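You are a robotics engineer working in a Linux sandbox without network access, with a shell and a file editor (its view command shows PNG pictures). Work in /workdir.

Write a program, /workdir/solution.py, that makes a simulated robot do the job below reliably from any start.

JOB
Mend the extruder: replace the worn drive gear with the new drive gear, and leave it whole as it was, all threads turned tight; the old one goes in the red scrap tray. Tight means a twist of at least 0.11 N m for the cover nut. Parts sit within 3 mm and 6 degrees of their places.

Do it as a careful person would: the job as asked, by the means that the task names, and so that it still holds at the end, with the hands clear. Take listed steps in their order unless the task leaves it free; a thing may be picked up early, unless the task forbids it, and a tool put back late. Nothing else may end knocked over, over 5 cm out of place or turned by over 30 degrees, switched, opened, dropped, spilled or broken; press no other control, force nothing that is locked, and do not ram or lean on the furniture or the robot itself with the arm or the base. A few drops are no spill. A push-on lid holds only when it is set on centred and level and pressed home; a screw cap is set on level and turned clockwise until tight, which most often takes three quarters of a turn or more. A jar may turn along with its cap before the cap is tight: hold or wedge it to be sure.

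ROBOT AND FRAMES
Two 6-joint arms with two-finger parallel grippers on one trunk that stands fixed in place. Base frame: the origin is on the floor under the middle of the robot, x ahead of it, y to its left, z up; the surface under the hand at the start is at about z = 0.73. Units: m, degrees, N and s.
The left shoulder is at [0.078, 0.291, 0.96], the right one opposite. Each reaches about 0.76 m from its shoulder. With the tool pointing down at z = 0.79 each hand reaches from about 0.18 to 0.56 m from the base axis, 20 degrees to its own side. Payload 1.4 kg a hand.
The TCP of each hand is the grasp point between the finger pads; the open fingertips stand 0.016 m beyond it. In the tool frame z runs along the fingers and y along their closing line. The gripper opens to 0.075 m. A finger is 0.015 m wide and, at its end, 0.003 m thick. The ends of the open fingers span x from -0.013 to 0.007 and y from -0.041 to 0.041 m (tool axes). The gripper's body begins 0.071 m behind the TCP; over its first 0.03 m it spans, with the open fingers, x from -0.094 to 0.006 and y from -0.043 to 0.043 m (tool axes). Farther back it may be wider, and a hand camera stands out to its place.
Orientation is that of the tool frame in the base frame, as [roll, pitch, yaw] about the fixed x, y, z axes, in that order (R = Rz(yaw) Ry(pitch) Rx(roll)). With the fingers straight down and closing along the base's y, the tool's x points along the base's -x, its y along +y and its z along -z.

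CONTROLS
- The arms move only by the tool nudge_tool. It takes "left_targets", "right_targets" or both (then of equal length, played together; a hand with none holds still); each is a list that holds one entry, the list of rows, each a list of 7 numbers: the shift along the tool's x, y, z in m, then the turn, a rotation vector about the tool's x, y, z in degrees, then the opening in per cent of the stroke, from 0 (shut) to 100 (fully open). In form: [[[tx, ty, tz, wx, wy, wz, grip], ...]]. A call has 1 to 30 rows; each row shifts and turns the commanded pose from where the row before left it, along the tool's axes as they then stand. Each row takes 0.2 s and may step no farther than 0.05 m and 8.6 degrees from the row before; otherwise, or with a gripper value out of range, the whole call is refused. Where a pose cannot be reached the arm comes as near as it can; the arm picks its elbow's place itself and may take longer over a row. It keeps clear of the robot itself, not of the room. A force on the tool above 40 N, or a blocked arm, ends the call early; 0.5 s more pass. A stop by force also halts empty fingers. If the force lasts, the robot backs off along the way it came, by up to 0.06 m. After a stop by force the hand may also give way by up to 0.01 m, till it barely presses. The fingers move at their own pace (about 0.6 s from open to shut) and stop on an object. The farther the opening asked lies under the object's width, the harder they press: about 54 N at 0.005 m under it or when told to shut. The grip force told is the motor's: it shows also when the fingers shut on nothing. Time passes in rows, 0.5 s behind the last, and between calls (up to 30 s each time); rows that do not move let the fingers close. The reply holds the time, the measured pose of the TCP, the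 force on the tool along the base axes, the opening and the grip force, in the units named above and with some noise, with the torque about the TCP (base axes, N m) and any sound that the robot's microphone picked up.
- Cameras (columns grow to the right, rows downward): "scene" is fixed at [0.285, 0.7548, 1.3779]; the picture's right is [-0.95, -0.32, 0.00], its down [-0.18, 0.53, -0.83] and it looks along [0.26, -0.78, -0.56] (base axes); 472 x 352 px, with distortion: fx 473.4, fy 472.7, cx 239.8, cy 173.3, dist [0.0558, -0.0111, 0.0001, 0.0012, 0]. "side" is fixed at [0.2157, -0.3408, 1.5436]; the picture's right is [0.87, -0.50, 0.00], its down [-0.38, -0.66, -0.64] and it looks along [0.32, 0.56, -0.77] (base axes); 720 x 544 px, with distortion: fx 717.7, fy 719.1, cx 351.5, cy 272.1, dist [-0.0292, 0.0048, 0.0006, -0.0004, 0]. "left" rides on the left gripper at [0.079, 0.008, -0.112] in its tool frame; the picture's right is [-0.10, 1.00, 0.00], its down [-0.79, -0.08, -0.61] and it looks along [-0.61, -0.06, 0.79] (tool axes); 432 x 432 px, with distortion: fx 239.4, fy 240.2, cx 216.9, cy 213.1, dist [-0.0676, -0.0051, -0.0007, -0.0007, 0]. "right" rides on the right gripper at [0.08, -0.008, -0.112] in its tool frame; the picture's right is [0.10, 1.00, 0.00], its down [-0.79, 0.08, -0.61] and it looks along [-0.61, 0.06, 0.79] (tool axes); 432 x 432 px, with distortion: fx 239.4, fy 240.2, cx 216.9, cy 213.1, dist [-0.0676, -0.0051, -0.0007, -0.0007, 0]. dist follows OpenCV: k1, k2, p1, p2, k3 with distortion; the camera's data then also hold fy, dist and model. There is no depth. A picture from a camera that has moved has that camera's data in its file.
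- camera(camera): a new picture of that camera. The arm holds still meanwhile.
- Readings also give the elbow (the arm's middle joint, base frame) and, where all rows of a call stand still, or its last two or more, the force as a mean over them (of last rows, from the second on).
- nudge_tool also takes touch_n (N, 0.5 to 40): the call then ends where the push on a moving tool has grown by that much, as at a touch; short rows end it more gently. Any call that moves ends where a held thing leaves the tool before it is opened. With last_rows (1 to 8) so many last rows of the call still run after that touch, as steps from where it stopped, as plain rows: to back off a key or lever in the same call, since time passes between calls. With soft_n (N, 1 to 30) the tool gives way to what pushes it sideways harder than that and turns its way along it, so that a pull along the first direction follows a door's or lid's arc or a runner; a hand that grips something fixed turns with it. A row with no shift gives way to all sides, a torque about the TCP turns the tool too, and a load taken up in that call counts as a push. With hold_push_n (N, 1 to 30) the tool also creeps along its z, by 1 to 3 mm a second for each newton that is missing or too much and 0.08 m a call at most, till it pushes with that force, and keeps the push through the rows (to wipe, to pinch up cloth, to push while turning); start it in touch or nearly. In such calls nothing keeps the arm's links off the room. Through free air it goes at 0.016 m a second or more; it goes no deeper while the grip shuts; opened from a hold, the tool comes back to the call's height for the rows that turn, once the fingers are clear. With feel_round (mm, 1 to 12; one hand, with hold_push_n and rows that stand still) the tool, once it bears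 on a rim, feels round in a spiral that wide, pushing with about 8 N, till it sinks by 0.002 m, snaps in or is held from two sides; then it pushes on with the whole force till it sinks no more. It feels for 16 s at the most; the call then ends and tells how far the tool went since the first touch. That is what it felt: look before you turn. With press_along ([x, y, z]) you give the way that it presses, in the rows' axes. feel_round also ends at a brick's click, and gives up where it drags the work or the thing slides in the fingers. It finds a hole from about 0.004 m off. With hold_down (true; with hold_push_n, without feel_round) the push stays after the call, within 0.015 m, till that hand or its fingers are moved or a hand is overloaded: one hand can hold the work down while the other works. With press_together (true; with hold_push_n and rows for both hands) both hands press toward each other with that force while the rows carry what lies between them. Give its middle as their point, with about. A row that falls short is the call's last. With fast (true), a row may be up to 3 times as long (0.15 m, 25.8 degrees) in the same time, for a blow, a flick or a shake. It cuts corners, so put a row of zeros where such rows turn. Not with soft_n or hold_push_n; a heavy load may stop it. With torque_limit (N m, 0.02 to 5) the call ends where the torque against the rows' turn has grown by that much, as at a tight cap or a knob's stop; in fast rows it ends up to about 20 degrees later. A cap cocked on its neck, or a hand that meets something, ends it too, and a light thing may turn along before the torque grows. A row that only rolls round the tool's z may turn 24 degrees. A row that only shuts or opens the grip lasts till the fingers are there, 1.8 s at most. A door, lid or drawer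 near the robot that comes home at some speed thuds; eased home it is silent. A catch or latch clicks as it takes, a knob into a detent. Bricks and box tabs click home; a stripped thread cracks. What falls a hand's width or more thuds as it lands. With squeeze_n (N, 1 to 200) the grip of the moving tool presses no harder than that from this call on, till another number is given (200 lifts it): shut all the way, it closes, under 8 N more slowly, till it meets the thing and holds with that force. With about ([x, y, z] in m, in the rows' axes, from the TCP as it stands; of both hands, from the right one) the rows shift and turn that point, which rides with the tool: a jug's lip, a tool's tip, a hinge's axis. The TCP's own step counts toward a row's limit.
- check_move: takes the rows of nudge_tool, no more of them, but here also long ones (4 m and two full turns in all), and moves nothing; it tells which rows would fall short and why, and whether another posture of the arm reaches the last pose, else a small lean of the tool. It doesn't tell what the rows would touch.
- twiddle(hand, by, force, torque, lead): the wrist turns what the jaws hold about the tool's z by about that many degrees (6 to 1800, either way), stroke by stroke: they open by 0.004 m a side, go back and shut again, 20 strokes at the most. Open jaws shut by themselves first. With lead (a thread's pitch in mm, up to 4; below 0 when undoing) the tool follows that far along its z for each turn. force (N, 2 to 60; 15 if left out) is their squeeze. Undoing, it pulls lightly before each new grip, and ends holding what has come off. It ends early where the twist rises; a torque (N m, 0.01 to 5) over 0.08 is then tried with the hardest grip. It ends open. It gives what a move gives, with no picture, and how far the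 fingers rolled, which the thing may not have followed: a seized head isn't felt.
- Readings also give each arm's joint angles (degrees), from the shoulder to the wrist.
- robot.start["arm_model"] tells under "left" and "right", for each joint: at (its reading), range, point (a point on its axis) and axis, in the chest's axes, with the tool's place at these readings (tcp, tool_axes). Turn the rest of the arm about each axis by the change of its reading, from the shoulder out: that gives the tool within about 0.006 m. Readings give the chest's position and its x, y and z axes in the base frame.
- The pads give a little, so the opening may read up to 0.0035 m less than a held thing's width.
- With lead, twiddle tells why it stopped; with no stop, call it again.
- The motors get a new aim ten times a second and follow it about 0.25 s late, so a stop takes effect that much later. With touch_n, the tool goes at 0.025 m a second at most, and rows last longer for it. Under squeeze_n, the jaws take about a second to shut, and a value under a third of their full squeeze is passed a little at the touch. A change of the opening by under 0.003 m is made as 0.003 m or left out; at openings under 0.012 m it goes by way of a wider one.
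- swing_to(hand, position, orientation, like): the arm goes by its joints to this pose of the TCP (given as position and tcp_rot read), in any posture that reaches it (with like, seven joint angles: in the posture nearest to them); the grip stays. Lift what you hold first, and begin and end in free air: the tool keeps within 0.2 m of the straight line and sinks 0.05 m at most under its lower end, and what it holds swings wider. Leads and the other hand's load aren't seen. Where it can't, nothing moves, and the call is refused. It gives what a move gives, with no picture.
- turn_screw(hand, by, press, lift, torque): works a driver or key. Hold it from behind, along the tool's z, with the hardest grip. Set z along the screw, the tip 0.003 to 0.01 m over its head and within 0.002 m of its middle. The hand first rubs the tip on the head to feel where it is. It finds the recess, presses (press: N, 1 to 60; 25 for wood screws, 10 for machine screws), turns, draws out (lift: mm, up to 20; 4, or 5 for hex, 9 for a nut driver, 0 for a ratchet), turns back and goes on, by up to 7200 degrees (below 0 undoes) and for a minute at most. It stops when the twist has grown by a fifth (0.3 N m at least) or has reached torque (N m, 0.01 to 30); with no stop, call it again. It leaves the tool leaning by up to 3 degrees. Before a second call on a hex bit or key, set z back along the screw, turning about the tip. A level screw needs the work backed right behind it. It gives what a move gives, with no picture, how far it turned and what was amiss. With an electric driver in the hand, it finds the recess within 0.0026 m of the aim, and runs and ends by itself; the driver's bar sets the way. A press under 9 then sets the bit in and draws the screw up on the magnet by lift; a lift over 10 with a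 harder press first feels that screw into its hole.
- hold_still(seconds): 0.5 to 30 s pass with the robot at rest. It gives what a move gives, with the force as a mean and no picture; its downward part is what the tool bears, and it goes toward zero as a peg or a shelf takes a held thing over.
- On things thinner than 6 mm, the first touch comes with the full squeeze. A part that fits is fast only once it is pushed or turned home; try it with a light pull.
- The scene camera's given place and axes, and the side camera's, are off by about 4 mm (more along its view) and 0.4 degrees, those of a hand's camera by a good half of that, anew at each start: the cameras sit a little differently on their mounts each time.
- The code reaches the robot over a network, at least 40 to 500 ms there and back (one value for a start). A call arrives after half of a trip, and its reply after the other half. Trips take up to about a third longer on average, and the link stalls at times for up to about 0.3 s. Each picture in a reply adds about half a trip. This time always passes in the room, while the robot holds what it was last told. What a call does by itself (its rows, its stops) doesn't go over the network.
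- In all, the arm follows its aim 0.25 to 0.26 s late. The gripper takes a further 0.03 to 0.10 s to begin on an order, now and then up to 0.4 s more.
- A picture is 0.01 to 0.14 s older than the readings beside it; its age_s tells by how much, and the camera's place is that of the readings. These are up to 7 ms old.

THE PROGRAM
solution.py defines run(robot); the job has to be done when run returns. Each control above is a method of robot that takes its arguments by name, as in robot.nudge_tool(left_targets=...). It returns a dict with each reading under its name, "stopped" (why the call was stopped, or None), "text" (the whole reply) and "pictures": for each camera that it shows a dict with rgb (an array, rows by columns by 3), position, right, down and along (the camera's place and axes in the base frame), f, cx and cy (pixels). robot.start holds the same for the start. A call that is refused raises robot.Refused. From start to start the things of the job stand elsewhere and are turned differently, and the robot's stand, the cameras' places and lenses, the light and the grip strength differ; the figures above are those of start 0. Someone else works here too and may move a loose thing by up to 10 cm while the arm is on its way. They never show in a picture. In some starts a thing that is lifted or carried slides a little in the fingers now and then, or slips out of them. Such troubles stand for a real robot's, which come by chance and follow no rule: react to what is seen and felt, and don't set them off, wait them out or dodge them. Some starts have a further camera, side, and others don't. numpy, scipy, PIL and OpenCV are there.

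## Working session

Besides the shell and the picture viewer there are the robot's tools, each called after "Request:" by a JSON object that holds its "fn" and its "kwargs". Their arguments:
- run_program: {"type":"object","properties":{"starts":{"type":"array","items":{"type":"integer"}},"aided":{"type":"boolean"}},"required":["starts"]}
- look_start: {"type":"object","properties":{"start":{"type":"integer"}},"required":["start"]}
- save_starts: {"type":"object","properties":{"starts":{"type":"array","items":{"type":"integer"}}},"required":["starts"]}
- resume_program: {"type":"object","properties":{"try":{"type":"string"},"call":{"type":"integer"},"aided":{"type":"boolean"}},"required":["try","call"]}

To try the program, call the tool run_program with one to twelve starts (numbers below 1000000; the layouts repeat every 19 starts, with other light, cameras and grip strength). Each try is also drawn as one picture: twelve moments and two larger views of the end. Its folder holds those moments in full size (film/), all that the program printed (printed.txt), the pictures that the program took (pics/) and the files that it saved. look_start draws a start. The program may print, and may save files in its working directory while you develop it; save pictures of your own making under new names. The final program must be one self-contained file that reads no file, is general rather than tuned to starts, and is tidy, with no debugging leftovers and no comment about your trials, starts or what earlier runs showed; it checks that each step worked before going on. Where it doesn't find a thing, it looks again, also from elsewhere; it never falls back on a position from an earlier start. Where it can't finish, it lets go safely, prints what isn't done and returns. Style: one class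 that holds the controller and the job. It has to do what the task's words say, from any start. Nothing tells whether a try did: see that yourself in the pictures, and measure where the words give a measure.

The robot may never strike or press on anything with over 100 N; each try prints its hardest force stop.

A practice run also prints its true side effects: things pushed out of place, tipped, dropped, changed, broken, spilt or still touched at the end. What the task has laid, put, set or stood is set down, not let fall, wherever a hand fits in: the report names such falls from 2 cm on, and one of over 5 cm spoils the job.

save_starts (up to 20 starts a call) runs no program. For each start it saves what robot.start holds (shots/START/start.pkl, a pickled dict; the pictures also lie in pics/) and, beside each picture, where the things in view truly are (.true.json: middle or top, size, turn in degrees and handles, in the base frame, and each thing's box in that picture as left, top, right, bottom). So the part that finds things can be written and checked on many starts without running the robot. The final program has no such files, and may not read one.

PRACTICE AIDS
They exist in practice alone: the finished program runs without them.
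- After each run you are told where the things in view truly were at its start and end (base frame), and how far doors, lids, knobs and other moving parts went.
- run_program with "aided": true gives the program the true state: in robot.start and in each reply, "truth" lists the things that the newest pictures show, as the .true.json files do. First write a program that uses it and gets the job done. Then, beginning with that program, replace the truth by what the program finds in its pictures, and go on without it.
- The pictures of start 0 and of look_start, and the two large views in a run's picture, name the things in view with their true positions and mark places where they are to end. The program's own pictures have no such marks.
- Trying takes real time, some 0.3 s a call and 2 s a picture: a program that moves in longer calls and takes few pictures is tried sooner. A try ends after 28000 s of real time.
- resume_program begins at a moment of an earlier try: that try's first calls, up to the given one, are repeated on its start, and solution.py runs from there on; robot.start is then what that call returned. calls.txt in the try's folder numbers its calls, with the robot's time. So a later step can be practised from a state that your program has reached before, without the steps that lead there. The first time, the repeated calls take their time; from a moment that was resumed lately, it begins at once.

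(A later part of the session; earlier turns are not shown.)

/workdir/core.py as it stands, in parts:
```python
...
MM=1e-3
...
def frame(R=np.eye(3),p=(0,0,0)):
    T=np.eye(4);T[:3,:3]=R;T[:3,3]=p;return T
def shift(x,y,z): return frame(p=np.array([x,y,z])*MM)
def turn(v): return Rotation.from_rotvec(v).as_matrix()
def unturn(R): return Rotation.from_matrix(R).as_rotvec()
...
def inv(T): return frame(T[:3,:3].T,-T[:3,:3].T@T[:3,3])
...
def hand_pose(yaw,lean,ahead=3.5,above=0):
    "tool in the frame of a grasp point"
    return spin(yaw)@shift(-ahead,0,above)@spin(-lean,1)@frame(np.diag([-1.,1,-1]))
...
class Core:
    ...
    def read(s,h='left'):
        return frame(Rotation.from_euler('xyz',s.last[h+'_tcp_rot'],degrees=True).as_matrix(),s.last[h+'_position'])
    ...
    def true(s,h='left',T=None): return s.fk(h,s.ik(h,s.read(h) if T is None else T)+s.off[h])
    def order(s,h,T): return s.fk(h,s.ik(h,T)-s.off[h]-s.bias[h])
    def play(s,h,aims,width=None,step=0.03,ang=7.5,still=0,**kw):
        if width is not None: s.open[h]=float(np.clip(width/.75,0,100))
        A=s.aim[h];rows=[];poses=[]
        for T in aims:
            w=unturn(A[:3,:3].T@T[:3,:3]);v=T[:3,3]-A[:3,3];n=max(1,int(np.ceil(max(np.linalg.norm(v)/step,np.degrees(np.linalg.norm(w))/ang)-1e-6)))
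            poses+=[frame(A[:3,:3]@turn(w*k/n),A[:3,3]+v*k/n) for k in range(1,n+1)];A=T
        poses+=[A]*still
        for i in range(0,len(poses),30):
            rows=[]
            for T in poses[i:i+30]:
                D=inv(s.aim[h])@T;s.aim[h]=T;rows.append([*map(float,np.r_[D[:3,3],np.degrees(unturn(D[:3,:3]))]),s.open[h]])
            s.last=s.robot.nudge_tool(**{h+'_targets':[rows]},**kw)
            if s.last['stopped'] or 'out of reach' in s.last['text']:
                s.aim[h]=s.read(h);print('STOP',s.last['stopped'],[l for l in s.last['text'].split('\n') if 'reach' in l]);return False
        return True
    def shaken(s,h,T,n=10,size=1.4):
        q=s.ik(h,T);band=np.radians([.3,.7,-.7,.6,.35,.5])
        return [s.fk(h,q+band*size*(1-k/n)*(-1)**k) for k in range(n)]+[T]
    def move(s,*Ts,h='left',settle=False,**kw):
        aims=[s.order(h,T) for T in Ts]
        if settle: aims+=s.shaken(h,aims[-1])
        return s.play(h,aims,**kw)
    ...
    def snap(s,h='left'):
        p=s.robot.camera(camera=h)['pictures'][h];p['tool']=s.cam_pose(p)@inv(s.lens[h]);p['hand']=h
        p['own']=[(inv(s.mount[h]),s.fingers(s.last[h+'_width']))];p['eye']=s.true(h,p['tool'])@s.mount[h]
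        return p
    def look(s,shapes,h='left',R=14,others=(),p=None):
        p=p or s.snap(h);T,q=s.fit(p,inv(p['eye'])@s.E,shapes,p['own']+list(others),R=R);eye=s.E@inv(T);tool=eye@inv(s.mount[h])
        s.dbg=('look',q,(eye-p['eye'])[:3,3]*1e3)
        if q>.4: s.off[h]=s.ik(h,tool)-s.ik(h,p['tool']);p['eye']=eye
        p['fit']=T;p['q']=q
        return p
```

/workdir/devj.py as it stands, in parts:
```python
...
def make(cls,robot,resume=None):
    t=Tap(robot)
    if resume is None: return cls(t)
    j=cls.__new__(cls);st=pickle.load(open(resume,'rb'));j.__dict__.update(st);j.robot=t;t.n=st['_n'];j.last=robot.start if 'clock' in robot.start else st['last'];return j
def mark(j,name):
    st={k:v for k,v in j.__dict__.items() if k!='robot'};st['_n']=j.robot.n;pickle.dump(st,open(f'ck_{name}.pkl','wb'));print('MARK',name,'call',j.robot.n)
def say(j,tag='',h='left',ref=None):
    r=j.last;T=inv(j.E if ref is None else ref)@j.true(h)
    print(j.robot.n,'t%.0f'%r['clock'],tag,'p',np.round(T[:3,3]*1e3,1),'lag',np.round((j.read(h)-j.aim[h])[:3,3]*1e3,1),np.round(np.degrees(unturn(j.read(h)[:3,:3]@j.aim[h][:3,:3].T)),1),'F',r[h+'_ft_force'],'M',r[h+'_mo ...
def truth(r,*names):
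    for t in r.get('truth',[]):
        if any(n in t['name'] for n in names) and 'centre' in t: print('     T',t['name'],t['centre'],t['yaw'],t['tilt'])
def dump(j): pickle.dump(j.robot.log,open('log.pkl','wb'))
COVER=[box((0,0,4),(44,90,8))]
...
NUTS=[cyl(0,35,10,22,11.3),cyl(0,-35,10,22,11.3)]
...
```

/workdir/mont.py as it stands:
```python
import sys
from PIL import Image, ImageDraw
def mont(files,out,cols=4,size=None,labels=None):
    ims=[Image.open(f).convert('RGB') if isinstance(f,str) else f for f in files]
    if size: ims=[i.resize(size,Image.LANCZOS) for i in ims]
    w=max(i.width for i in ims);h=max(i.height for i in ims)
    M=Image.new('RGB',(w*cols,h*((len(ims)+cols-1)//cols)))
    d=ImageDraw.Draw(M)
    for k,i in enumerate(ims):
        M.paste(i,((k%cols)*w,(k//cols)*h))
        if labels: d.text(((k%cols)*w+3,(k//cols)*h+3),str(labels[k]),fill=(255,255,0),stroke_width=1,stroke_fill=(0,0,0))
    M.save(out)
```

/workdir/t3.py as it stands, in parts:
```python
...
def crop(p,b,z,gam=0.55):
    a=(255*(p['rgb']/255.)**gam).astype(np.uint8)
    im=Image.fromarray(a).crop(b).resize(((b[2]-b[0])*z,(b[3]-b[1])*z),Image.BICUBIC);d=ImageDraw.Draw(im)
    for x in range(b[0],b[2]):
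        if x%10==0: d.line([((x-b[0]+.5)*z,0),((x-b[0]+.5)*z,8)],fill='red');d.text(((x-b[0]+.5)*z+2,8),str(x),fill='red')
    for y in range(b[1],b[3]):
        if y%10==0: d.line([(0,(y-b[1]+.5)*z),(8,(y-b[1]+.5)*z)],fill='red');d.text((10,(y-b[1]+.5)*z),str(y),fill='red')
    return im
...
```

Request:
{"fn": "run_program", "kwargs": {"starts": [0], "aided": true}}

```text
start 0: the program ran to its end; ended at 29 s after 21 calls; force stops 0; side effects: ex wheel is still touched; picture: runs/006_start0/film.png
truly, at the start (base frame, m): new drive gear middle [0.47, -0.035, 0.747], turned -105.0 degrees; extruder cover middle [0.525, 0.13, 0.804], turned -90.0 degrees; cover nut middle [0.525, 0.165, 0.815], turned -90.0 degrees; cover nut middle [0.525, 0.095, 0.815], turned -90.0 degrees; feed wheel middle [0.525, 0.13, 0.819], turned -90.0 degrees; red scrap tray top [0.577, -0.01, 0.743], turned 153.0 degrees; extruder body middle [0.525, 0.13, 0.78], turned -90.0 degrees; printer repair board middle [0.535, 0.13, 0.741], turned -90.0 degrees; scrap tray middle [0.577, -0.01, 0.75], turned 153.0 degrees
truly, at the end (base frame, m): new drive gear middle [0.47, -0.035, 0.747], turned -105.0 degrees; extruder cover middle [0.525, 0.13, 0.804], turned -90.0 degrees; cover nut middle [0.525, 0.165, 0.815], turned -90.0 degrees; cover nut middle [0.525, 0.095, 0.815], turned -90.0 degrees; feed wheel middle [0.522, 0.131, 0.841], turned -90.0 degrees; red scrap tray top [0.577, -0.01, 0.743], turned 152.0 degrees; extruder body middle [0.525, 0.13, 0.78], turned -90.0 degrees; printer repair board middle [0.535, 0.13, 0.741], turned -90.0 degrees; scrap tray middle [0.577, -0.01, 0.75], turned 152.0 degrees; extruder leaflet middle [0.806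, 0.156, 0.863], turned -94.0 degrees; yellow bench cloth middle [0.606, -0.333, 0.749], its own corners [[0.542, -0.266, 0.739], [0.591, -0.337, 0.73], [0.579, -0.379, 0.742], [0.66, -0.262, 0.731]], 25% lying open; pink screen cloth middle [0.605, 0.563, 0.751], its own corners [[0.566, 0.651, 0.732], [0.589, 0.56, 0.731], [0.641, 0.497, 0.731], [0.622, 0.595, 0.78]], 20% lying open
[-1.53  2.19 -1.07]
('look', np.float64(0.7313829787234043), array([-1.38, -0.92,  0.57])) [ 0.43 -1.49  2.49 -2.43  1.06 -0.3 ]
4 t10 above p [-2.2  2.7 47.4] lag [-0.2 -0.2 -0.1] [ 0.1 -0.  -0. ] F [0.4, 0.2, -0.8] M [-0.01, 0.01, 0.04] w 0.044 0.1  
('look', np.float64(0.7513661202185792), array([-0.4 , -0.45, -1.19])) [ 0.5  -1.65  2.99 -2.91  0.94 -0.35]
6 t14 at p [-2.3  2.8 29.3] lag [-0.3 -0.1 -0.2] [ 0.1  0.1 -0. ] F [-0.3, 0.0, 0.5] M [0.01, 0.0, 0.04] w 0.044 0.0  
[-2.01  2.87 29.5 ]
('look', np.float64(0.7692307692307693), array([ 0.02,  0.08, -0.51])) [ 0.49 -1.72  3.21 -3.22  1.   -0.33]
7 t14 at p [-2.   2.9 28.9] lag [-0.3 -0.1 -0.2] [ 0.1  0.1 -0. ] F [-0.3, 0.0, 0.5] M [0.01, 0.0, 0.04] w 0.044 0.0  
MARK atwheel call 7
8 t16 shut p [-1.8  4.2 28.6] lag [ 0.2  1.3 -0.9] [ 0.1 -0.1  0.1] F [-3.9, 0.6, 0.3] M [0.05, -0.07, 0.03] w 0.0292 21.2  
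10 t18 lift 4 p [-2.3  2.8 29.1] lag [-0.3 -0.1 -4.4] [ 0.1 -0.1 -0.1] F [0.0, 0.1, -1.7] M [0.0, -0.02, 0.0] w 0.0292 20.7  
     T feed wheel [0.525, 0.13, 0.819] -90.0 0
     T extruder body [0.525, 0.13, 0.78] -90.0 0
12 t20 lift 8 p [-2.8  3.1 29.4] lag [-0.7  0.2 -8.2] [ 0.1  0.1 -0. ] F [-0.4, -0.2, -3.2] M [-0.05, -0.05, 0.03] w 0.0292 20.8  
     T feed wheel [0.524, 0.13, 0.819] -90.0 0
     T extruder body [0.524, 0.13, 0.781] -90.0 0
14 t22 lift 12 p [-2.9  3.6 34.1] lag [-0.9  0.7 -7.4] [ 0.2  0.3 -0. ] F [0.1, -0.7, -0.7] M [-0.05, -0.02, 0.01] w 0.0292 20.8  ['heard: pop']
     T feed wheel [0.524, 0.13, 0.824] -90.0 0
     T extruder body [0.525, 0.13, 0.78] -90.0 0
16 t24 lift 16 p [-3.8  3.4 40. ] lag [-1.7  0.4 -5.5] [ 0.3  0.4 -0.1] F [1.1, 0.5, -0.7] M [-0.01, 0.0, 0.0] w 0.0292 20.9  
     T feed wheel [0.523, 0.131, 0.83] -90.0 0
     T extruder body [0.525, 0.13, 0.78] -90.0 0
18 t26 lift 20 p [-3.7  3.3 43.1] lag [-1.6  0.4 -6.4] [ 0.3  0.5 -0.1] F [0.3, -0.2, -0.3] M [-0.03, -0.02, 0.01] w 0.0292 20.4  
     T feed wheel [0.523, 0.131, 0.833] -90.0 0
     T extruder body [0.525, 0.13, 0.78] -90.0 0
20 t28 lift 28 p [-4.9  3.5 51. ] lag [-2.8  0.6 -6.5] [ 0.4  0.6 -0.1] F [0.2, 0.1, -0.5] M [0.0, -0.04, -0.02] w 0.0292 20.4  
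     T feed wheel [0.522, 0.131, 0.841] -90.0 1
     T extruder body [0.525, 0.13, 0.78] -90.0 0
MARK lifted call 21
```

```bash
cd /workdir; cat > show.py <<'E'
import sys,glob
from PIL import Image
from mont import mont
run=sys.argv[1];sel=sys.argv[2] if len(sys.argv)>2 else ':'
b=eval(sys.argv[3]) if len(sys.argv)>3 else (125,90,305,250);z=float(sys.argv[4]) if len(sys.argv)>4 else 2.6
f=[x for x in sorted(glob.glob(f'runs/{run}/pics/*.png')) if '/000_' not in x]
f=eval(f'f[{sel}]') if ':' in sel else [f[int(i)] for i in sel.split(',')]
sz=(int((b[2]-b[0])*z),int((b[3]-b[1])*z))
mont([Image.open(x).crop(b).rotate(180) for x in f],'/tmp/a.png',min(len(f),1900//sz[0]),sz,[x.split('/')[-1] for x in f])
E
python3 show.py 006_start0 1:
```

```text
(no output)
```

View /tmp/a.png

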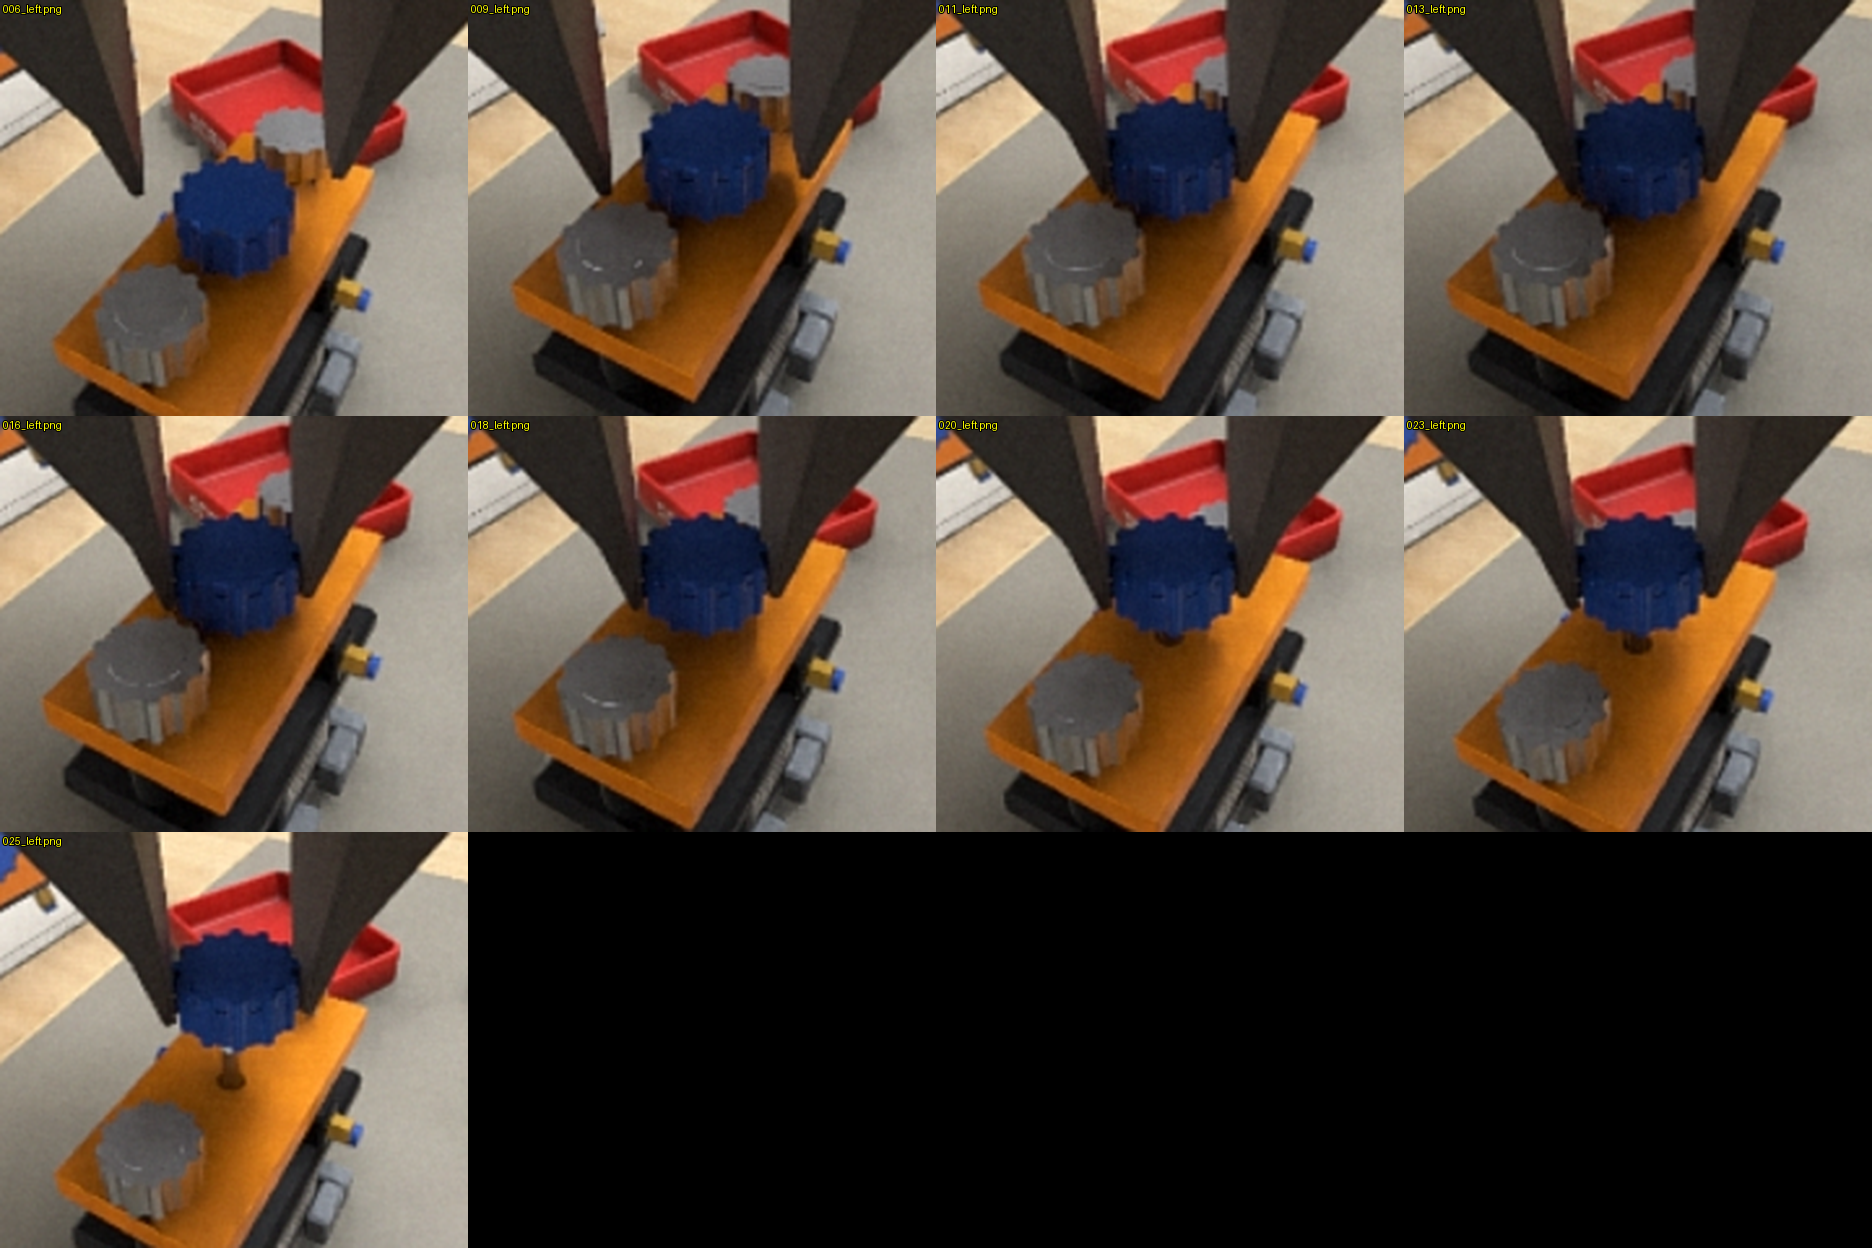

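```bash
cd /workdir; cat > solution.py <<'E'
import sys; sys.path.insert(0,'/workdir')
from devj import *
def run(robot):
    j=make(Core,robot,'/workdir/runs/006_start0/ck_lifted.pkl')
    S=j.E@shift(-30,130,-61)
    G=S@shift(0,0,17.5+1)@hand_pose(-20,20)
    j.move(j.E@shift(0,0,65)@hand_pose(-55,20),shift(0,0,100)@G,shift(0,0,12)@G,settle=True);say(j,'over',ref=S)
    j.move(shift(0,0,-6)@G,step=.004,settle=True);say(j,'down',ref=S);j.snap()
    j.move(j.true(),width=44);say(j,'open',ref=S)
    j.move(shift(0,0,30)@G);j.snap();truth(j.robot.log[-1][3],'wheel')
    N=j.E@shift(0,35,0)
    g=lambda yaw,dz=0:N@shift(0,0,27+dz)@hand_pose(yaw,20)
    j.move(shift(0,0,110)@G,g(-80,20),width=36,settle=True)
    j.look(COVER+NUTS);print(j.dbg)
    j.move(g(-80),settle=True);j.look(COVER+NUTS);print(j.dbg);say(j,'at',ref=N)
    mark(j,'atnut')
    for k in range(6):
        j.move(g(-80,k*.3),width=0,squeeze_n=25);say(j,'shut',ref=N)
        if k==0:
            for y in (-76,-72,-65,-50): j.move(g(y));say(j,f'turn {y}',ref=N)
        j.move(*[g(y,k*.3) for y in np.arange(-45 if k==0 else -75,21,5)]);say(j,'turned',ref=N)
        j.snap();truth(j.robot.log[-1][3],'nut','body')
        j.move(g(20,k*.3),width=36)
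        j.move(*[g(y,k*.3) for y in np.linspace(20,-80,15)[1:]]);say(j,'back',ref=N)
    mark(j,'six')
    dump(j)
E
```

```text
(no output)
```

Request:
{"fn": "resume_program", "kwargs": {"try": "006_start0", "call": 21, "aided": true}}

```text
start 0: the program ran to its end; ended at 129 s after 44 calls; force stops 0; side effects: none; picture: runs/007_start0/film.png
truly, at the start (base frame, m): new drive gear middle [0.47, -0.035, 0.747], turned -105.0 degrees; extruder cover middle [0.525, 0.13, 0.804], turned -90.0 degrees; cover nut middle [0.525, 0.165, 0.815], turned -90.0 degrees; cover nut middle [0.525, 0.095, 0.815], turned -90.0 degrees; feed wheel middle [0.525, 0.13, 0.819], turned -90.0 degrees; red scrap tray top [0.577, -0.01, 0.743], turned 153.0 degrees; extruder body middle [0.525, 0.13, 0.78], turned -90.0 degrees; printer repair board middle [0.535, 0.13, 0.741], turned -90.0 degrees; scrap tray middle [0.577, -0.01, 0.75], turned 153.0 degrees
truly, at the end (base frame, m): new drive gear middle [0.47, -0.035, 0.747], turned -105.0 degrees; extruder cover middle [0.525, 0.13, 0.804], turned -89.0 degrees; cover nut middle [0.524, 0.165, 0.817], turned 145.0 degrees; cover nut middle [0.526, 0.095, 0.815], turned -89.0 degrees; feed wheel middle [0.498, 0.26, 0.745], turned -55.0 degrees; red scrap tray top [0.577, -0.01, 0.743], turned 152.0 degrees; extruder body middle [0.525, 0.13, 0.78], turned -89.0 degrees; printer repair board middle [0.535, 0.13, 0.741], turned -90.0 degrees; scrap tray middle [0.577, -0.01, 0.75], turned 152.0 degrees; extruder leaflet middle [0.806, 0.156, 0.863], turned -94.0 degrees; yellow bench cloth middle [0.606, -0.333, 0.749], its own corners [[0.542, -0.266, 0.739], [0.591, -0.337, 0.73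], [0.579, -0.379, 0.742], [0.66, -0.262, 0.731]], 25% lying open; pink screen cloth middle [0.605, 0.563, 0.751], its own corners [[0.566, 0.651, 0.732], [0.589, 0.56, 0.731], [0.641, 0.497, 0.731], [0.622, 0.595, 0.78]], 20% lying open
ed p [-2.7 -0.5 29.4] lag [0.8 0.6 2.1] [-0.5 -0.8 -0.1] F [-3.5, 1.4, 0.0] M [0.02, -0.12, -0.05] w 0.0218 20.7  
     T cover nut [0.524, 0.165, 0.816] 106.0 0
     T cover nut [0.526, 0.095, 0.815] -89.0 0
     T extruder body [0.525, 0.13, 0.781] -89.0 0
45 t80 back p [-1.8  1.2 30.8] lag [-1.1 -2.2  3.5] [ 0.  -0.5 -0.2] F [3.3, 0.0, 0.4] M [-0.02, 0.08, 0.05] w 0.0358 0.0  
46 t82 shut p [-1.2  2.4 29.9] lag [-0.6 -1.   2.3] [ 0.1 -0.3 -0.1] F [-2.3, 0.1, -0.1] M [-0.07, 0.05, 0.06] w 0.0217 21.1  
47 t87 turned p [-3.9 -2.  30.5] lag [-0.4 -0.9  2.9] [-0.4 -0.4 -0.2] F [-1.9, 1.3, 0.0] M [-0.07, -0.02, -0.03] w 0.0217 20.9  
     T cover nut [0.524, 0.164, 0.816] -154.0 0
     T cover nut [0.526, 0.094, 0.815] -89.0 0
     T extruder body [0.525, 0.13, 0.781] -89.0 0
50 t92 back p [-1.2  2.8 30.3] lag [-0.4 -0.6  2.7] [ 0.2 -0.7 -0.1] F [-3.8, 0.2, -0.3] M [0.01, -0.05, 0.01] w 0.0358 0.1  
51 t94 shut p [-1.   3.4 31.2] lag [-0.3 -0.   3.3] [ 0.2 -0.5  0. ] F [2.1, 0.0, 0.0] M [0.01, 0.04, 0.02] w 0.0214 21.4  
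52 t99 turned p [-3.7 -1.9 30.9] lag [-0.2 -0.8  3. ] [-0.5 -0.6 -0.1] F [-1.1, 0.4, -0.6] M [-0.04, -0.02, -0.02] w 0.0214 21.0  
     T cover nut [0.524, 0.165, 0.817] -54.0 0
     T cover nut [0.526, 0.095, 0.815] -89.0 0
     T extruder body [0.525, 0.13, 0.781] -89.0 0
55 t104 back p [-2.1  2.8 29.4] lag [-1.4 -0.6  1.5] [ 0.4 -0.3  0.1] F [-4.8, 1.0, -0.4] M [-0.04, -0.02, 0.04] w 0.0362 0.0  
56 t107 shut p [-0.8  3.4 29.8] lag [-0.1 -0.   1.6] [ 0.3 -0.6 -0. ] F [0.2, -0.1, -0.1] M [0.01, 0.04, 0.02] w 0.0218 20.9  
57 t112 turned p [-3.  0. 31.] lag [0.4 1.2 2.8] [-0.3 -0.4 -0.1] F [3.5, -0.9, 0.7] M [-0.1, 0.06, 0.02] w 0.0218 21.0  
     T cover nut [0.524, 0.165, 0.817] 45.0 0
     T cover nut [0.526, 0.095, 0.815] -89.0 0
     T extruder body [0.525, 0.13, 0.781] -89.0 0
60 t117 back p [-2.   3.9 30.4] lag [-1.2  0.4  2.2] [ 0.4 -0.6  0.2] F [1.3, -0.7, 1.2] M [0.06, 0.0, 0.03] w 0.0358 0.0  
61 t119 shut p [-1.6  4.1 30.3] lag [-0.8  0.6  1.8] [ 0.5 -0.7  0.1] F [1.0, -0.4, 0.9] M [-0.03, 0.08, 0.02] w 0.0217 21.0  
62 t124 turned p [-4.6 -1.7 30.3] lag [-1.  -0.6  1.8] [-0.3 -0.6 -0.3] F [-0.6, 0.9, 1.0] M [-0.13, -0.05, -0.05] w 0.0217 21.0  
     T cover nut [0.524, 0.165, 0.817] 145.0 0
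     T cover nut [0.526, 0.095, 0.815] -89.0 0
     T extruder body [0.525, 0.13, 0.781] -89.0 0
65 t129 back p [-3.   4.5 29.7] lag [-2.2  1.   1.3] [ 0.6 -0.3  0.2] F [-3.0, -0.2, -0.1] M [-0.05, 0.0, 0.03] w 0.0358 0.2  
MARK six call 65
```

```bash
cd /workdir; head -16 runs/007_start0/printed.txt | cut -c1-190; cat > solution.py <<'E'
import sys; sys.path.insert(0,'/workdir')
from devj import *
def run(robot):
    j=make(Core,robot,'/workdir/runs/007_start0/ck_six.pkl')
    N=j.E@shift(0,35,0)
    g=lambda yaw,dz=0:N@shift(0,0,27+dz)@hand_pose(yaw,20)
    for k in range(6,26):
        h=k*.28
        j.move(g(-80,h),width=0,squeeze_n=25)
        j.move(*[g(y,h) for y in np.linspace(-80,20,8)[1:]],fast=True,ang=20);z0=j.true()[2,3]
        j.move(g(20,h+9));say(j,'pull %.1f'%((j.true()[2,3]-z0)*1e3),ref=N)
        j.snap();truth(j.robot.log[-1][3],'nut')
        if j.true()[2,3]-z0>.003 or 'heard' in j.last['text']: break
        j.move(g(20,h),width=36)
        j.move(*[g(y,h) for y in np.linspace(20,-80,6)[1:]],fast=True,ang=24,settle=False)
    mark(j,'free')
    dump(j)
E
```

```text
22 t34 over p [-5.   1.1 30. ] lag [-1.7 -0.1 -0.5] [ 0.1  0.2 -0.2] F [-1.6, -0.4, 0.1] M [0.01, -0.04, 0.0] w 0.0292 20.5  
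23 t39 down p [-3.1  0.9 16.6] lag [ 0.3 -0.3  4.2] [-0.1 -0.3 -0.1] F [-1.0, -0.2, 2.8] M [0.01, -0.03, 0.02] w 0.0292 20.2  
25 t41 open p [-3.5  0.4 17.1] lag [-0.4 -0.5  0.5] [-0.2 -0.   0. ] F [1.0, 0.4, 0.3] M [-0.01, 0.03, 0.01] w 0.0442 0.1  
     T feed wheel [0.498, 0.26, 0.745] -55.0 0
('look', np.float64(0.808), array([0.37, 0.48, 1.24]))
('look', np.float64(0.8521739130434782), array([-1.93,  0.44, -1.46]))
31 t52 at p [-2.3  4.6 25.5] lag [-1.1  1.  -0.6] [ 0.1  0.  -0.1] F [0.5, -0.5, 1.0] M [0.02, 0.02, -0.01] w 0.0361 0.1  
MARK atnut call 31
32 t54 shut p [-1.1  3.1 30.2] lag [-0.4 -0.3  3.2] [-0.1 -0.4 -0. ] F [-0.1, 1.8, 1.8] M [0.02, -0.02, -0.04] w 0.0216 20.2  
33 t56 turn -76 p [-1.6  4.  30.7] lag [-0.7  0.6  3.7] [-0.2 -0.2 -0.6] F [0.4, -0.9, 1.6] M [0.0, 0.1, 0.0] w 0.0214 25.8  
34 t57 turn -72 p [-1.9  4.1 30.7] lag [-0.7  0.7  3.8] [-0.4 -0.2 -0.5] F [0.1, 0.3, 1.6] M [0.0, 0.1, -0.05] w 0.0214 26.4  
35 t58 turn -65 p [-2.5  3.  30.2] lag [-1.1 -0.1  3.3] [-0.4  0.1 -0.9] F [-1.2, 0.8, 0.2] M [0.01, -0.06, -0.03] w 0.0214 26.3  
36 t59 turn -50 p [-3.4  2.9 30.8] lag [-1.2  0.2  4. ] [-0.2  0.  -0.5] F [2.2, -1.0, 2.3] M [0.05, -0.04, -0.05] w 0.0214 26.2  
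37 t63 turned p [-3.9 -0.7 31.5] lag [-0.5  0.5  4.6] [-0.5 -0.2 -0.2] F [1.3, -0.7, -0.2] M [-0.03, -0.09, -0.01] w 0.0214 26.2  
     T cover nut [0.525, 0.164, 0.816] 7.0 1
     T cover nut [0.526, 0.094, 0.815] -89.0 1
```

Request:
{"fn": "resume_program", "kwargs": {"try": "007_start0", "call": 65, "aided": true}}

```text
start 0: the program ran to its end; ended at 270 s after 94 calls; force stops 0; side effects: ex nut0 is still touched; picture: runs/008_start0/film.png
truly, at the start (base frame, m): new drive gear middle [0.47, -0.035, 0.747], turned -105.0 degrees; extruder cover middle [0.525, 0.13, 0.804], turned -90.0 degrees; cover nut middle [0.525, 0.165, 0.815], turned -90.0 degrees; cover nut middle [0.525, 0.095, 0.815], turned -90.0 degrees; feed wheel middle [0.525, 0.13, 0.819], turned -90.0 degrees; red scrap tray top [0.577, -0.01, 0.743], turned 153.0 degrees; extruder body middle [0.525, 0.13, 0.78], turned -90.0 degrees; printer repair board middle [0.535, 0.13, 0.741], turned -90.0 degrees; scrap tray middle [0.577, -0.01, 0.75], turned 153.0 degrees
truly, at the end (base frame, m): new drive gear middle [0.47, -0.035, 0.747], turned -105.0 degrees; extruder cover middle [0.525, 0.13, 0.804], turned -89.0 degrees; cover nut middle [0.522, 0.166, 0.825], turned -62.0 degrees; cover nut middle [0.525, 0.095, 0.815], turned -89.0 degrees; feed wheel middle [0.498, 0.26, 0.745], turned -55.0 degrees; red scrap tray top [0.577, -0.01, 0.743], turned 153.0 degrees; extruder body middle [0.525, 0.13, 0.78], turned -89.0 degrees; printer repair board middle [0.535, 0.13, 0.741], turned -90.0 degrees; scrap tray middle [0.577, -0.01, 0.75], turned 153.0 degrees; extruder leaflet middle [0.806, 0.156, 0.863], turned -94.0 degrees; yellow bench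 cloth middle [0.606, -0.333, 0.749], its own corners [[0.542, -0.266, 0.739], [0.591, -0.337, 0.73], [0.579, -0.379, 0.742], [0.66, -0.262, 0.731]], 25% lying open; pink screen cloth middle [0.605, 0.563, 0.751], its own corners [[0.566, 0.651, 0.732], [0.589, 0.56, 0.731], [0.641, 0.497, 0.731], [0.622, 0.595, 0.78]], 20% lying open
-5.7 -2.1 34.5] lag [-2.1 -1.1 -4.6] [-0.2 -0.2 -0.1] F [-0.9, 0.2, -3.1] M [-0.06, -0.06, -0.09] w 0.0218 20.4  
     T cover nut [0.522, 0.164, 0.82] 22.0 2
     T cover nut [0.522, 0.094, 0.816] -90.0 2
104 t187 pull 0.4 p [-3.5 -1.8 33.3] lag [ 0.1 -0.7 -6.2] [-0.4 -0.5 -0.1] F [-2.6, 0.8, -4.0] M [0.02, -0.1, -0.03] w 0.0214 21.2  
     T cover nut [0.524, 0.164, 0.819] 123.0 1
     T cover nut [0.525, 0.095, 0.815] -90.0 1
110 t197 pull 1.5 p [-4.2 -1.  34.8] lag [-0.6  0.1 -5. ] [-0.  -0.4 -0. ] F [0.5, -0.4, -3.2] M [0.01, -0.07, -0.04] w 0.0214 26.1  
     T cover nut [0.523, 0.164, 0.82] -139.0 1
     T cover nut [0.523, 0.094, 0.816] -90.0 2
116 t206 pull 0.6 p [-3.4 -1.1 36.6] lag [ 0.1  0.  -3.5] [-0.3 -0.5 -0.1] F [1.2, -0.7, -2.9] M [-0.04, -0.03, -0.04] w 0.0217 20.7  
     T cover nut [0.524, 0.165, 0.819] -40.0 1
     T cover nut [0.524, 0.095, 0.815] -90.0 1
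122 t215 pull 2.5 p [-4.6 -1.6 37.4] lag [-1.1 -0.5 -2.8] [-0.3 -0.3 -0.1] F [2.2, -1.3, -2.2] M [-0.01, -0.06, -0.02] w 0.0214 20.8  
     T cover nut [0.523, 0.164, 0.821] 61.0 2
     T cover nut [0.523, 0.094, 0.816] -90.0 2
128 t224 pull 1.7 p [-5.6 -1.7 36.6] lag [-2.  -0.6 -3.9] [-0.1 -0.2  0.1] F [-2.7, 0.4, -3.2] M [0.0, -0.04, 0.0] w 0.0214 26.0  
     T cover nut [0.523, 0.164, 0.821] 160.0 2
     T cover nut [0.523, 0.094, 0.816] -90.0 2
134 t234 pull 2.2 p [-5.7 -1.7 37.7] lag [-2.1 -0.6 -3.1] [-0.2 -0.2 -0.2] F [-0.7, -0.2, -3.5] M [-0.02, -0.07, 0.02] w 0.0216 26.3  
     T cover nut [0.523, 0.164, 0.821] -101.0 2
     T cover nut [0.523, 0.094, 0.816] -90.0 2
140 t243 pull 2.1 p [-5.1 -2.  38.2] lag [-1.7 -0.9 -2.9] [ 0.1 -0.1 -0.1] F [-1.0, -1.2, -3.8] M [-0.04, -0.03, -0.01] w 0.0214 20.5  
     T cover nut [0.522, 0.163, 0.822] 1.0 2
     T cover nut [0.523, 0.094, 0.816] -90.0 2
146 t251 pull 1.7 p [-5.9 -2.3 38.7] lag [-2.5 -1.2 -2.6] [-0.   0.1 -0.1] F [-0.5, 0.5, -2.5] M [0.03, -0.03, 0.0] w 0.0214 26.2  
     T cover nut [0.522, 0.164, 0.822] 98.0 2
     T cover nut [0.522, 0.094, 0.816] -90.0 2
152 t260 pull 2.0 p [-5.  -2.  38.8] lag [-1.5 -0.9 -2.9] [-0.1 -0.1  0.1] F [-0.4, 0.7, -2.4] M [-0.01, -0.04, -0.05] w 0.0217 20.8  
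     T cover nut [0.523, 0.164, 0.821] -163.0 2
     T cover nut [0.523, 0.094, 0.816] -89.0 2
158 t269 pull 3.8 p [-6.  -0.  42.4] lag [-2.6  1.1  0.6] [0.3 0.  0. ] F [-0.6, 0.5, -1.3] M [-0.02, -0.02, 0.02] w 0.0215 20.9  
     T cover nut [0.522, 0.166, 0.825] -62.0 1
     T cover nut [0.525, 0.095, 0.815] -89.0 0
MARK free call 159
```

```bash
cd /workdir; ls runs; grep -c pull runs/008_start0/printed.txt; grep -v ' T ' runs/008_start0/printed.txt | head -6 | cut -c1-170; python3 show.py 008_start0 -4:
```

```text
002_start0
003_start0
004_start0
005_start0
005_start7
006_start0
007_start0
008_start0
16
68 t134 pull 0.3 p [-4.6 -2.  31.7] lag [-0.9 -0.9 -6.1] [-0.5 -0.7 -0.2] F [1.1, -1.3, -1.7] M [-0.12, -0.05, -0.03] w 0.0214 20.9  
74 t143 pull 1.0 p [-4.9 -0.1 32.1] lag [-1.4  1.  -6. ] [-0.4 -0.1  0.1] F [-1.3, 0.2, -4.9] M [0.03, -0.09, 0.02] w 0.0216 26.6  
80 t152 pull 2.0 p [-5.2 -1.7 33.2] lag [-1.6 -0.5 -5. ] [-0.4 -0.1 -0.1] F [-0.5, -0.9, -3.9] M [-0.01, -0.06, -0.07] w 0.0218 20.5  
86 t160 pull 2.0 p [-4.4 -0.9 33.4] lag [-0.7  0.1 -5.2] [-0.4 -0.5 -0.1] F [2.4, -1.1, -2.9] M [0.03, -0.1, 0.01] w 0.0214 20.7  
92 t170 pull 1.0 p [-5.  -1.3 34. ] lag [-1.4 -0.2 -4.8] [-0.3 -0.2  0.1] F [-1.8, -0.1, -4.5] M [-0.02, -0.09, 0.01] w 0.0214 26.4  
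98 t179 pull 2.0 p [-5.7 -2.1 34.5] lag [-2.1 -1.1 -4.6] [-0.2 -0.2 -0.1] F [-0.9, 0.2, -3.1] M [-0.06, -0.06, -0.09] w 0.0218 20.4  
```

View /tmp/a.png

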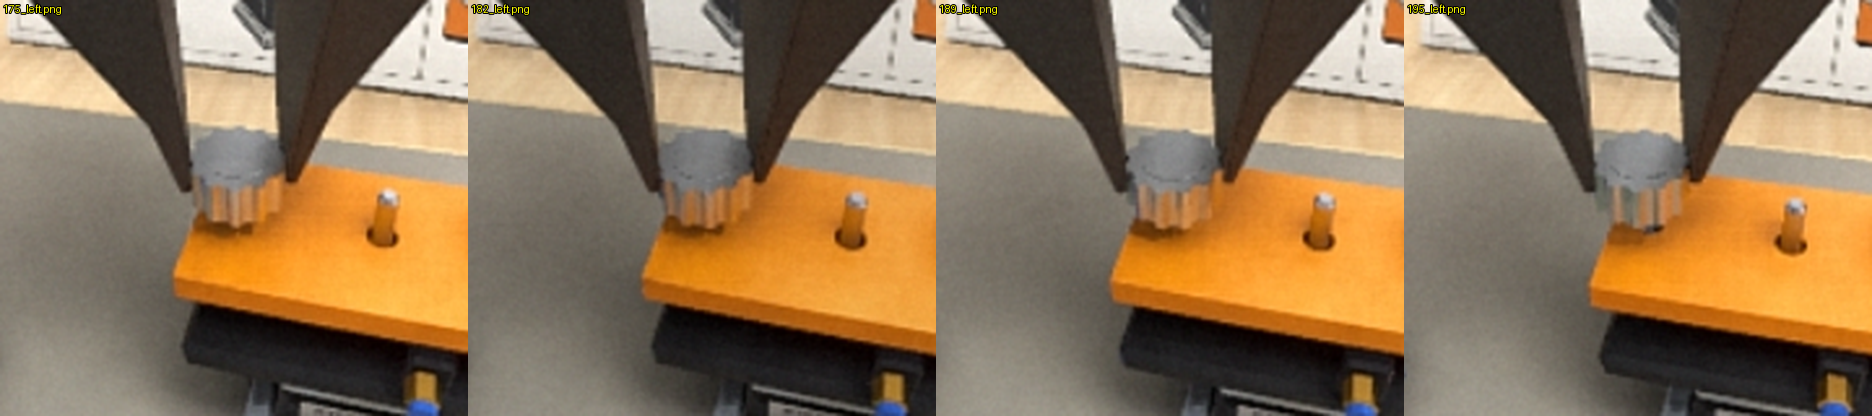

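```bash
cd /workdir; python3 - <<'E'
s=open('core.py').read()
a=s.index('    def play(');b=s.index('    def shaken(')
s=s[:a]+'''    def play(s,h,aims,width=None,step=0.03,ang=7.5,still=0,**kw):
        "aims: poses, or numbers (a row that only sets the opening, in mm)"
        if width is not None: s.open[h]=float(np.clip(width/.75,0,100))
        A=s.aim[h];g=s.open[h];poses=[]
        for T in aims:
            if np.isscalar(T):
                g=float(np.clip(T/.75,0,100));poses.append((A,g));continue
            w=unturn(A[:3,:3].T@T[:3,:3]);v=T[:3,3]-A[:3,3];n=max(1,int(np.ceil(max(np.linalg.norm(v)/step,np.degrees(np.linalg.norm(w))/ang)-1e-6)))
            poses+=[(frame(A[:3,:3]@turn(w*k/n),A[:3,3]+v*k/n),g) for k in range(1,n+1)];A=T
        poses+=[(A,g)]*still
        for i in range(0,len(poses),30):
            rows=[]
            for T,g in poses[i:i+30]:
                D=inv(s.aim[h])@T;s.aim[h]=T;s.open[h]=g;rows.append([*map(float,np.round(np.r_[D[:3,3],np.degrees(unturn(D[:3,:3]))],7)),g])
            s.last=s.robot.nudge_tool(**{h+'_targets':[rows]},**kw)
            if s.last['stopped'] or 'out of reach' in s.last['text']:
                s.aim[h]=s.read(h);print('STOP',s.last['stopped'],[l for l in s.last['text'].split('\\n') if 'reach' in l]);return False
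        return True
'''+s[b:]
s=s.replace("aims=[s.order(h,T) for T in Ts]","aims=[T if np.isscalar(T) else s.order(h,T) for T in Ts]")
open('core.py','w').write(s)
E
cat > solution.py <<'E'
import sys; sys.path.insert(0,'/workdir')
from devj import *
def run(robot):
    j=make(Core,robot,'/workdir/runs/008_start0/ck_free.pkl')
    def park(S,yaw,h,w):
        G=S@shift(0,0,h)@hand_pose(yaw,20)
        j.move(shift(0,0,25)@j.true(),shift(0,0,110)@G,shift(0,0,12)@G)
        j.move(shift(0,0,-5)@G,step=.004,settle=True);say(j,'down',ref=S)
        j.move(j.true(),w,shift(0,0,30)@G);j.snap();truth(j.robot.log[-1][3],'nut','cover')
        j.move(shift(0,0,110)@G)
    N=j.E@shift(0,35,0)
    g=lambda yaw,dz=0:N@shift(0,0,27+dz)@hand_pose(yaw,20)
    j.move(g(20,18),settle=True);j.snap()
    j.move(g(-30,22),settle=True);j.snap()
    mark(j,'nutup')
    park(j.E@shift(-30,180,-61),-20,21,36)
    N=j.E@shift(0,-35,0)
    j.move(g(-80,22),width=34,settle=True)
    j.look(COVER+NUTS[1:]);print(j.dbg)
    j.move(g(-80),settle=True);j.look(COVER+NUTS[1:]);print(j.dbg);say(j,'at',ref=N)
    mark(j,'atnut2')
    done=0;sw=120
    for k in range(24):
        h=done/360
        Ts=[18]+[g(-80+sw*t,h+sw*t/360) for t in np.linspace(0,1,7)[1:]];done+=sw;h=done/360
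        if done>=1900:
            j.move(*Ts,g(-80+sw,h+8),fast=True,ang=24,squeeze_n=200,settle=True)
            j.look(COVER);say(j,'pull %d'%done,ref=N);truth(j.robot.log[-1][3],'nut')
            if (inv(N)@j.true())[2,3]>(27+h+4.5)*MM: break
            Ts=[g(-80+sw,h)]
        j.move(*Ts,32,*[g(-80+sw*t,h) for t in np.linspace(1,0,7)[1:]],fast=True,ang=24,squeeze_n=200)
        if k%4==0: say(j,'stroke %d'%done,ref=N)
    j.move(g(-80+sw,22));j.snap()
    park(j.E@shift(-30,230,-61),-20,21,36)
    for yaw in (0,-45,-90): j.move(j.E@shift(0,0,45)@hand_pose(yaw,20),width=75,settle=True);j.look(COVER);print(j.dbg)
    mark(j,'overcover')
    G=j.E@shift(0,0,15)@hand_pose(-90,20)
    j.move(G,width=56,settle=True);j.look(COVER);print(j.dbg);say(j,'at')
    j.move(G,40);say(j,'shut')
    j.move(shift(0,0,16)@G,step=.003,settle=True);j.snap();say(j,'up')
    j.move(shift(0,0,32)@G,step=.003,settle=True);j.snap();say(j,'up')
    mark(j,'coverup')
    dump(j)
E
```

```text
(no output)
```

Request:
{"fn": "resume_program", "kwargs": {"try": "008_start0", "call": 159, "aided": true}}

```text
start 0: the program ran to its end; ended at 433 s after 55 calls; force stops 0; side effects: ex body was pushed out of place; ex cover is still touched; picture: runs/009_start0/film.png
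truly, at the start (base frame, m): new drive gear middle [0.47, -0.035, 0.747], turned -105.0 degrees; extruder cover middle [0.525, 0.13, 0.804], turned -90.0 degrees; cover nut middle [0.525, 0.165, 0.815], turned -90.0 degrees; cover nut middle [0.525, 0.095, 0.815], turned -90.0 degrees; feed wheel middle [0.525, 0.13, 0.819], turned -90.0 degrees; red scrap tray top [0.577, -0.01, 0.743], turned 153.0 degrees; extruder body middle [0.525, 0.13, 0.78], turned -90.0 degrees; printer repair board middle [0.535, 0.13, 0.741], turned -90.0 degrees; scrap tray middle [0.577, -0.01, 0.75], turned 153.0 degrees
truly, at the end (base frame, m): new drive gear middle [0.47, -0.035, 0.747], turned -105.0 degrees; extruder cover middle [0.516, 0.125, 0.837], turned -83.0 degrees; cover nut middle [0.497, 0.312, 0.746], turned -102.0 degrees; cover nut middle [0.521, 0.092, 0.848], turned 16.0 degrees; feed wheel middle [0.498, 0.26, 0.745], turned -55.0 degrees; red scrap tray top [0.577, -0.01, 0.743], turned 153.0 degrees; extruder body middle [0.517, 0.12, 0.804], turned -83.0 degrees; printer repair board middle [0.535, 0.13, 0.741], turned -90.0 degrees; scrap tray middle [0.577, -0.01, 0.75], turned 153.0 degrees; extruder leaflet middle [0.806, 0.156, 0.863], turned -94.0 degrees; yellow bench cloth middle [0.606, -0.333, 0.749], its own corners [[0.542, -0.266, 0.739], [0.591, -0.337, 0.73], [0.579, -0.379, 0.742], [0.66, -0.262, 0.731]], 25% lying open
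'look', np.float64(0.9045454545454545), array([-0.44, -0.64, -0.64]))
('look', np.float64(0.8097560975609757), array([-0.98, -0.19, -0.08]))
172 t299 at p [-1.7  4.4 29.9] lag [-1.4  0.8  3.3] [ 0.7 -0.3  0.1] F [-1.4, -0.4, -0.2] M [-0.02, -0.02, 0.02] w 0.0335 0.1  
MARK atnut2 call 172
173 t304 stroke 120 p [-2.3  3.4 33. ] lag [-1.4 -0.2  5.7] [ 0.6 -0.8  0.4] F [-0.2, 0.8, -1.0] M [0.03, -0.05, 0.01] w 0.0322 0.0  
177 t320 stroke 600 p [-2.9  3.7 33.5] lag [-1.9  0.1  4.9] [ 0.5 -0.8  0.3] F [0.0, -0.5, -1.8] M [0.02, -0.03, 0.04] w 0.0322 0.0  
181 t337 stroke 1080 p [-3.   3.7 34.1] lag [-2.3  0.2  4.2] [ 0.8 -0.3  0.3] F [1.2, 0.2, 0.3] M [0.03, 0.0, 0.07] w 0.0324 0.0  
185 t353 stroke 1560 p [-2.9  4.4 36.4] lag [-1.9  0.8  5.2] [ 0.6 -0.6  0.1] F [-1.4, 0.8, -0.1] M [0.02, -0.02, 0.02] w 0.0325 0.1  
189 t366 pull 1920 p [-1.1 -1.7 36.5] lag [ 0.6 -2.6 -2.8] [-0.2 -0.7  0.3] F [-1.1, 0.1, -3.1] M [-0.11, -0.11, 0.01] w 0.0214 35.7  
     T cover nut [0.497, 0.312, 0.746] -102.0 0
     T cover nut [0.525, 0.093, 0.819] -109.0 2
192 t375 pull 2040 p [ 0.6 -0.7 38.5] lag [ 0.7  1.4 -3.3] [ 0.5 -0.6  0.2] F [1.9, -0.2, -1.2] M [-0.06, -0.02, 0.01] w 0.0216 32.7  
     T cover nut [0.497, 0.312, 0.746] -102.0 0
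     T cover nut [0.523, 0.094, 0.82] 11.0 2
STOP stopped in row 6 (left hand): the held thing left the tool; the commanded pose is now the measured one []
198 t395 down p [-3.6 -0.4 16.8] lag [-0.3 -1.5  0.8] [-0.1 -0.   0. ] F [-0.9, -0.1, 0.8] M [-0.01, 0.01, 0.03] w 0.0185 0.0  
     T extruder cover [0.525, 0.164, 0.804] -89.0 36
     T cover nut [0.497, 0.312, 0.746] -102.0 0
     T cover nut [0.525, 0.144, 0.837] 8.0 36
('look', np.float64(0.553763440860215), array([-6.19, 37.25, -8.41]))
('look', np.float64(0.812206572769953), array([  1.11, -12.12,   2.65]))
('look', np.float64(0.9085365853658537), array([-0.24, -1.21,  2.97]))
MARK overcover call 207
('look', np.float64(0.8597560975609756), array([ 0.9 , -0.09, -0.06]))
209 t416 at p [ 1.2  2.  17.2] lag [ 0.6 -1.6  2.4] [-0.2  0.   0.1] F [-1.0, -0.1, -0.3] M [0.01, 0.03, 0.0] w 0.0565 0.1  
210 t418 shut p [ 0.8  2.9 15.2] lag [ 0.8 -0.6  0.3] [-0.1  0.3  0.2] F [3.7, -1.3, 1.2] M [0.01, 0.03, 0.03] w 0.0434 35.8  
212 t425 up p [-3.5  6.4 23.8] lag [-3.3  2.8 -7.2] [1.  1.  0.1] F [-0.2, 0.9, -3.1] M [0.05, 0.02, -0.02] w 0.0434 36.0  
214 t433 up p [-6.5  6.  33.4] lag [ -6.1   2.4 -13.6] [1.3 2.  0.2] F [-1.7, 0.4, -4.5] M [0.04, 0.0, 0.0] w 0.0434 36.0  
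MARK coverup call 214
```

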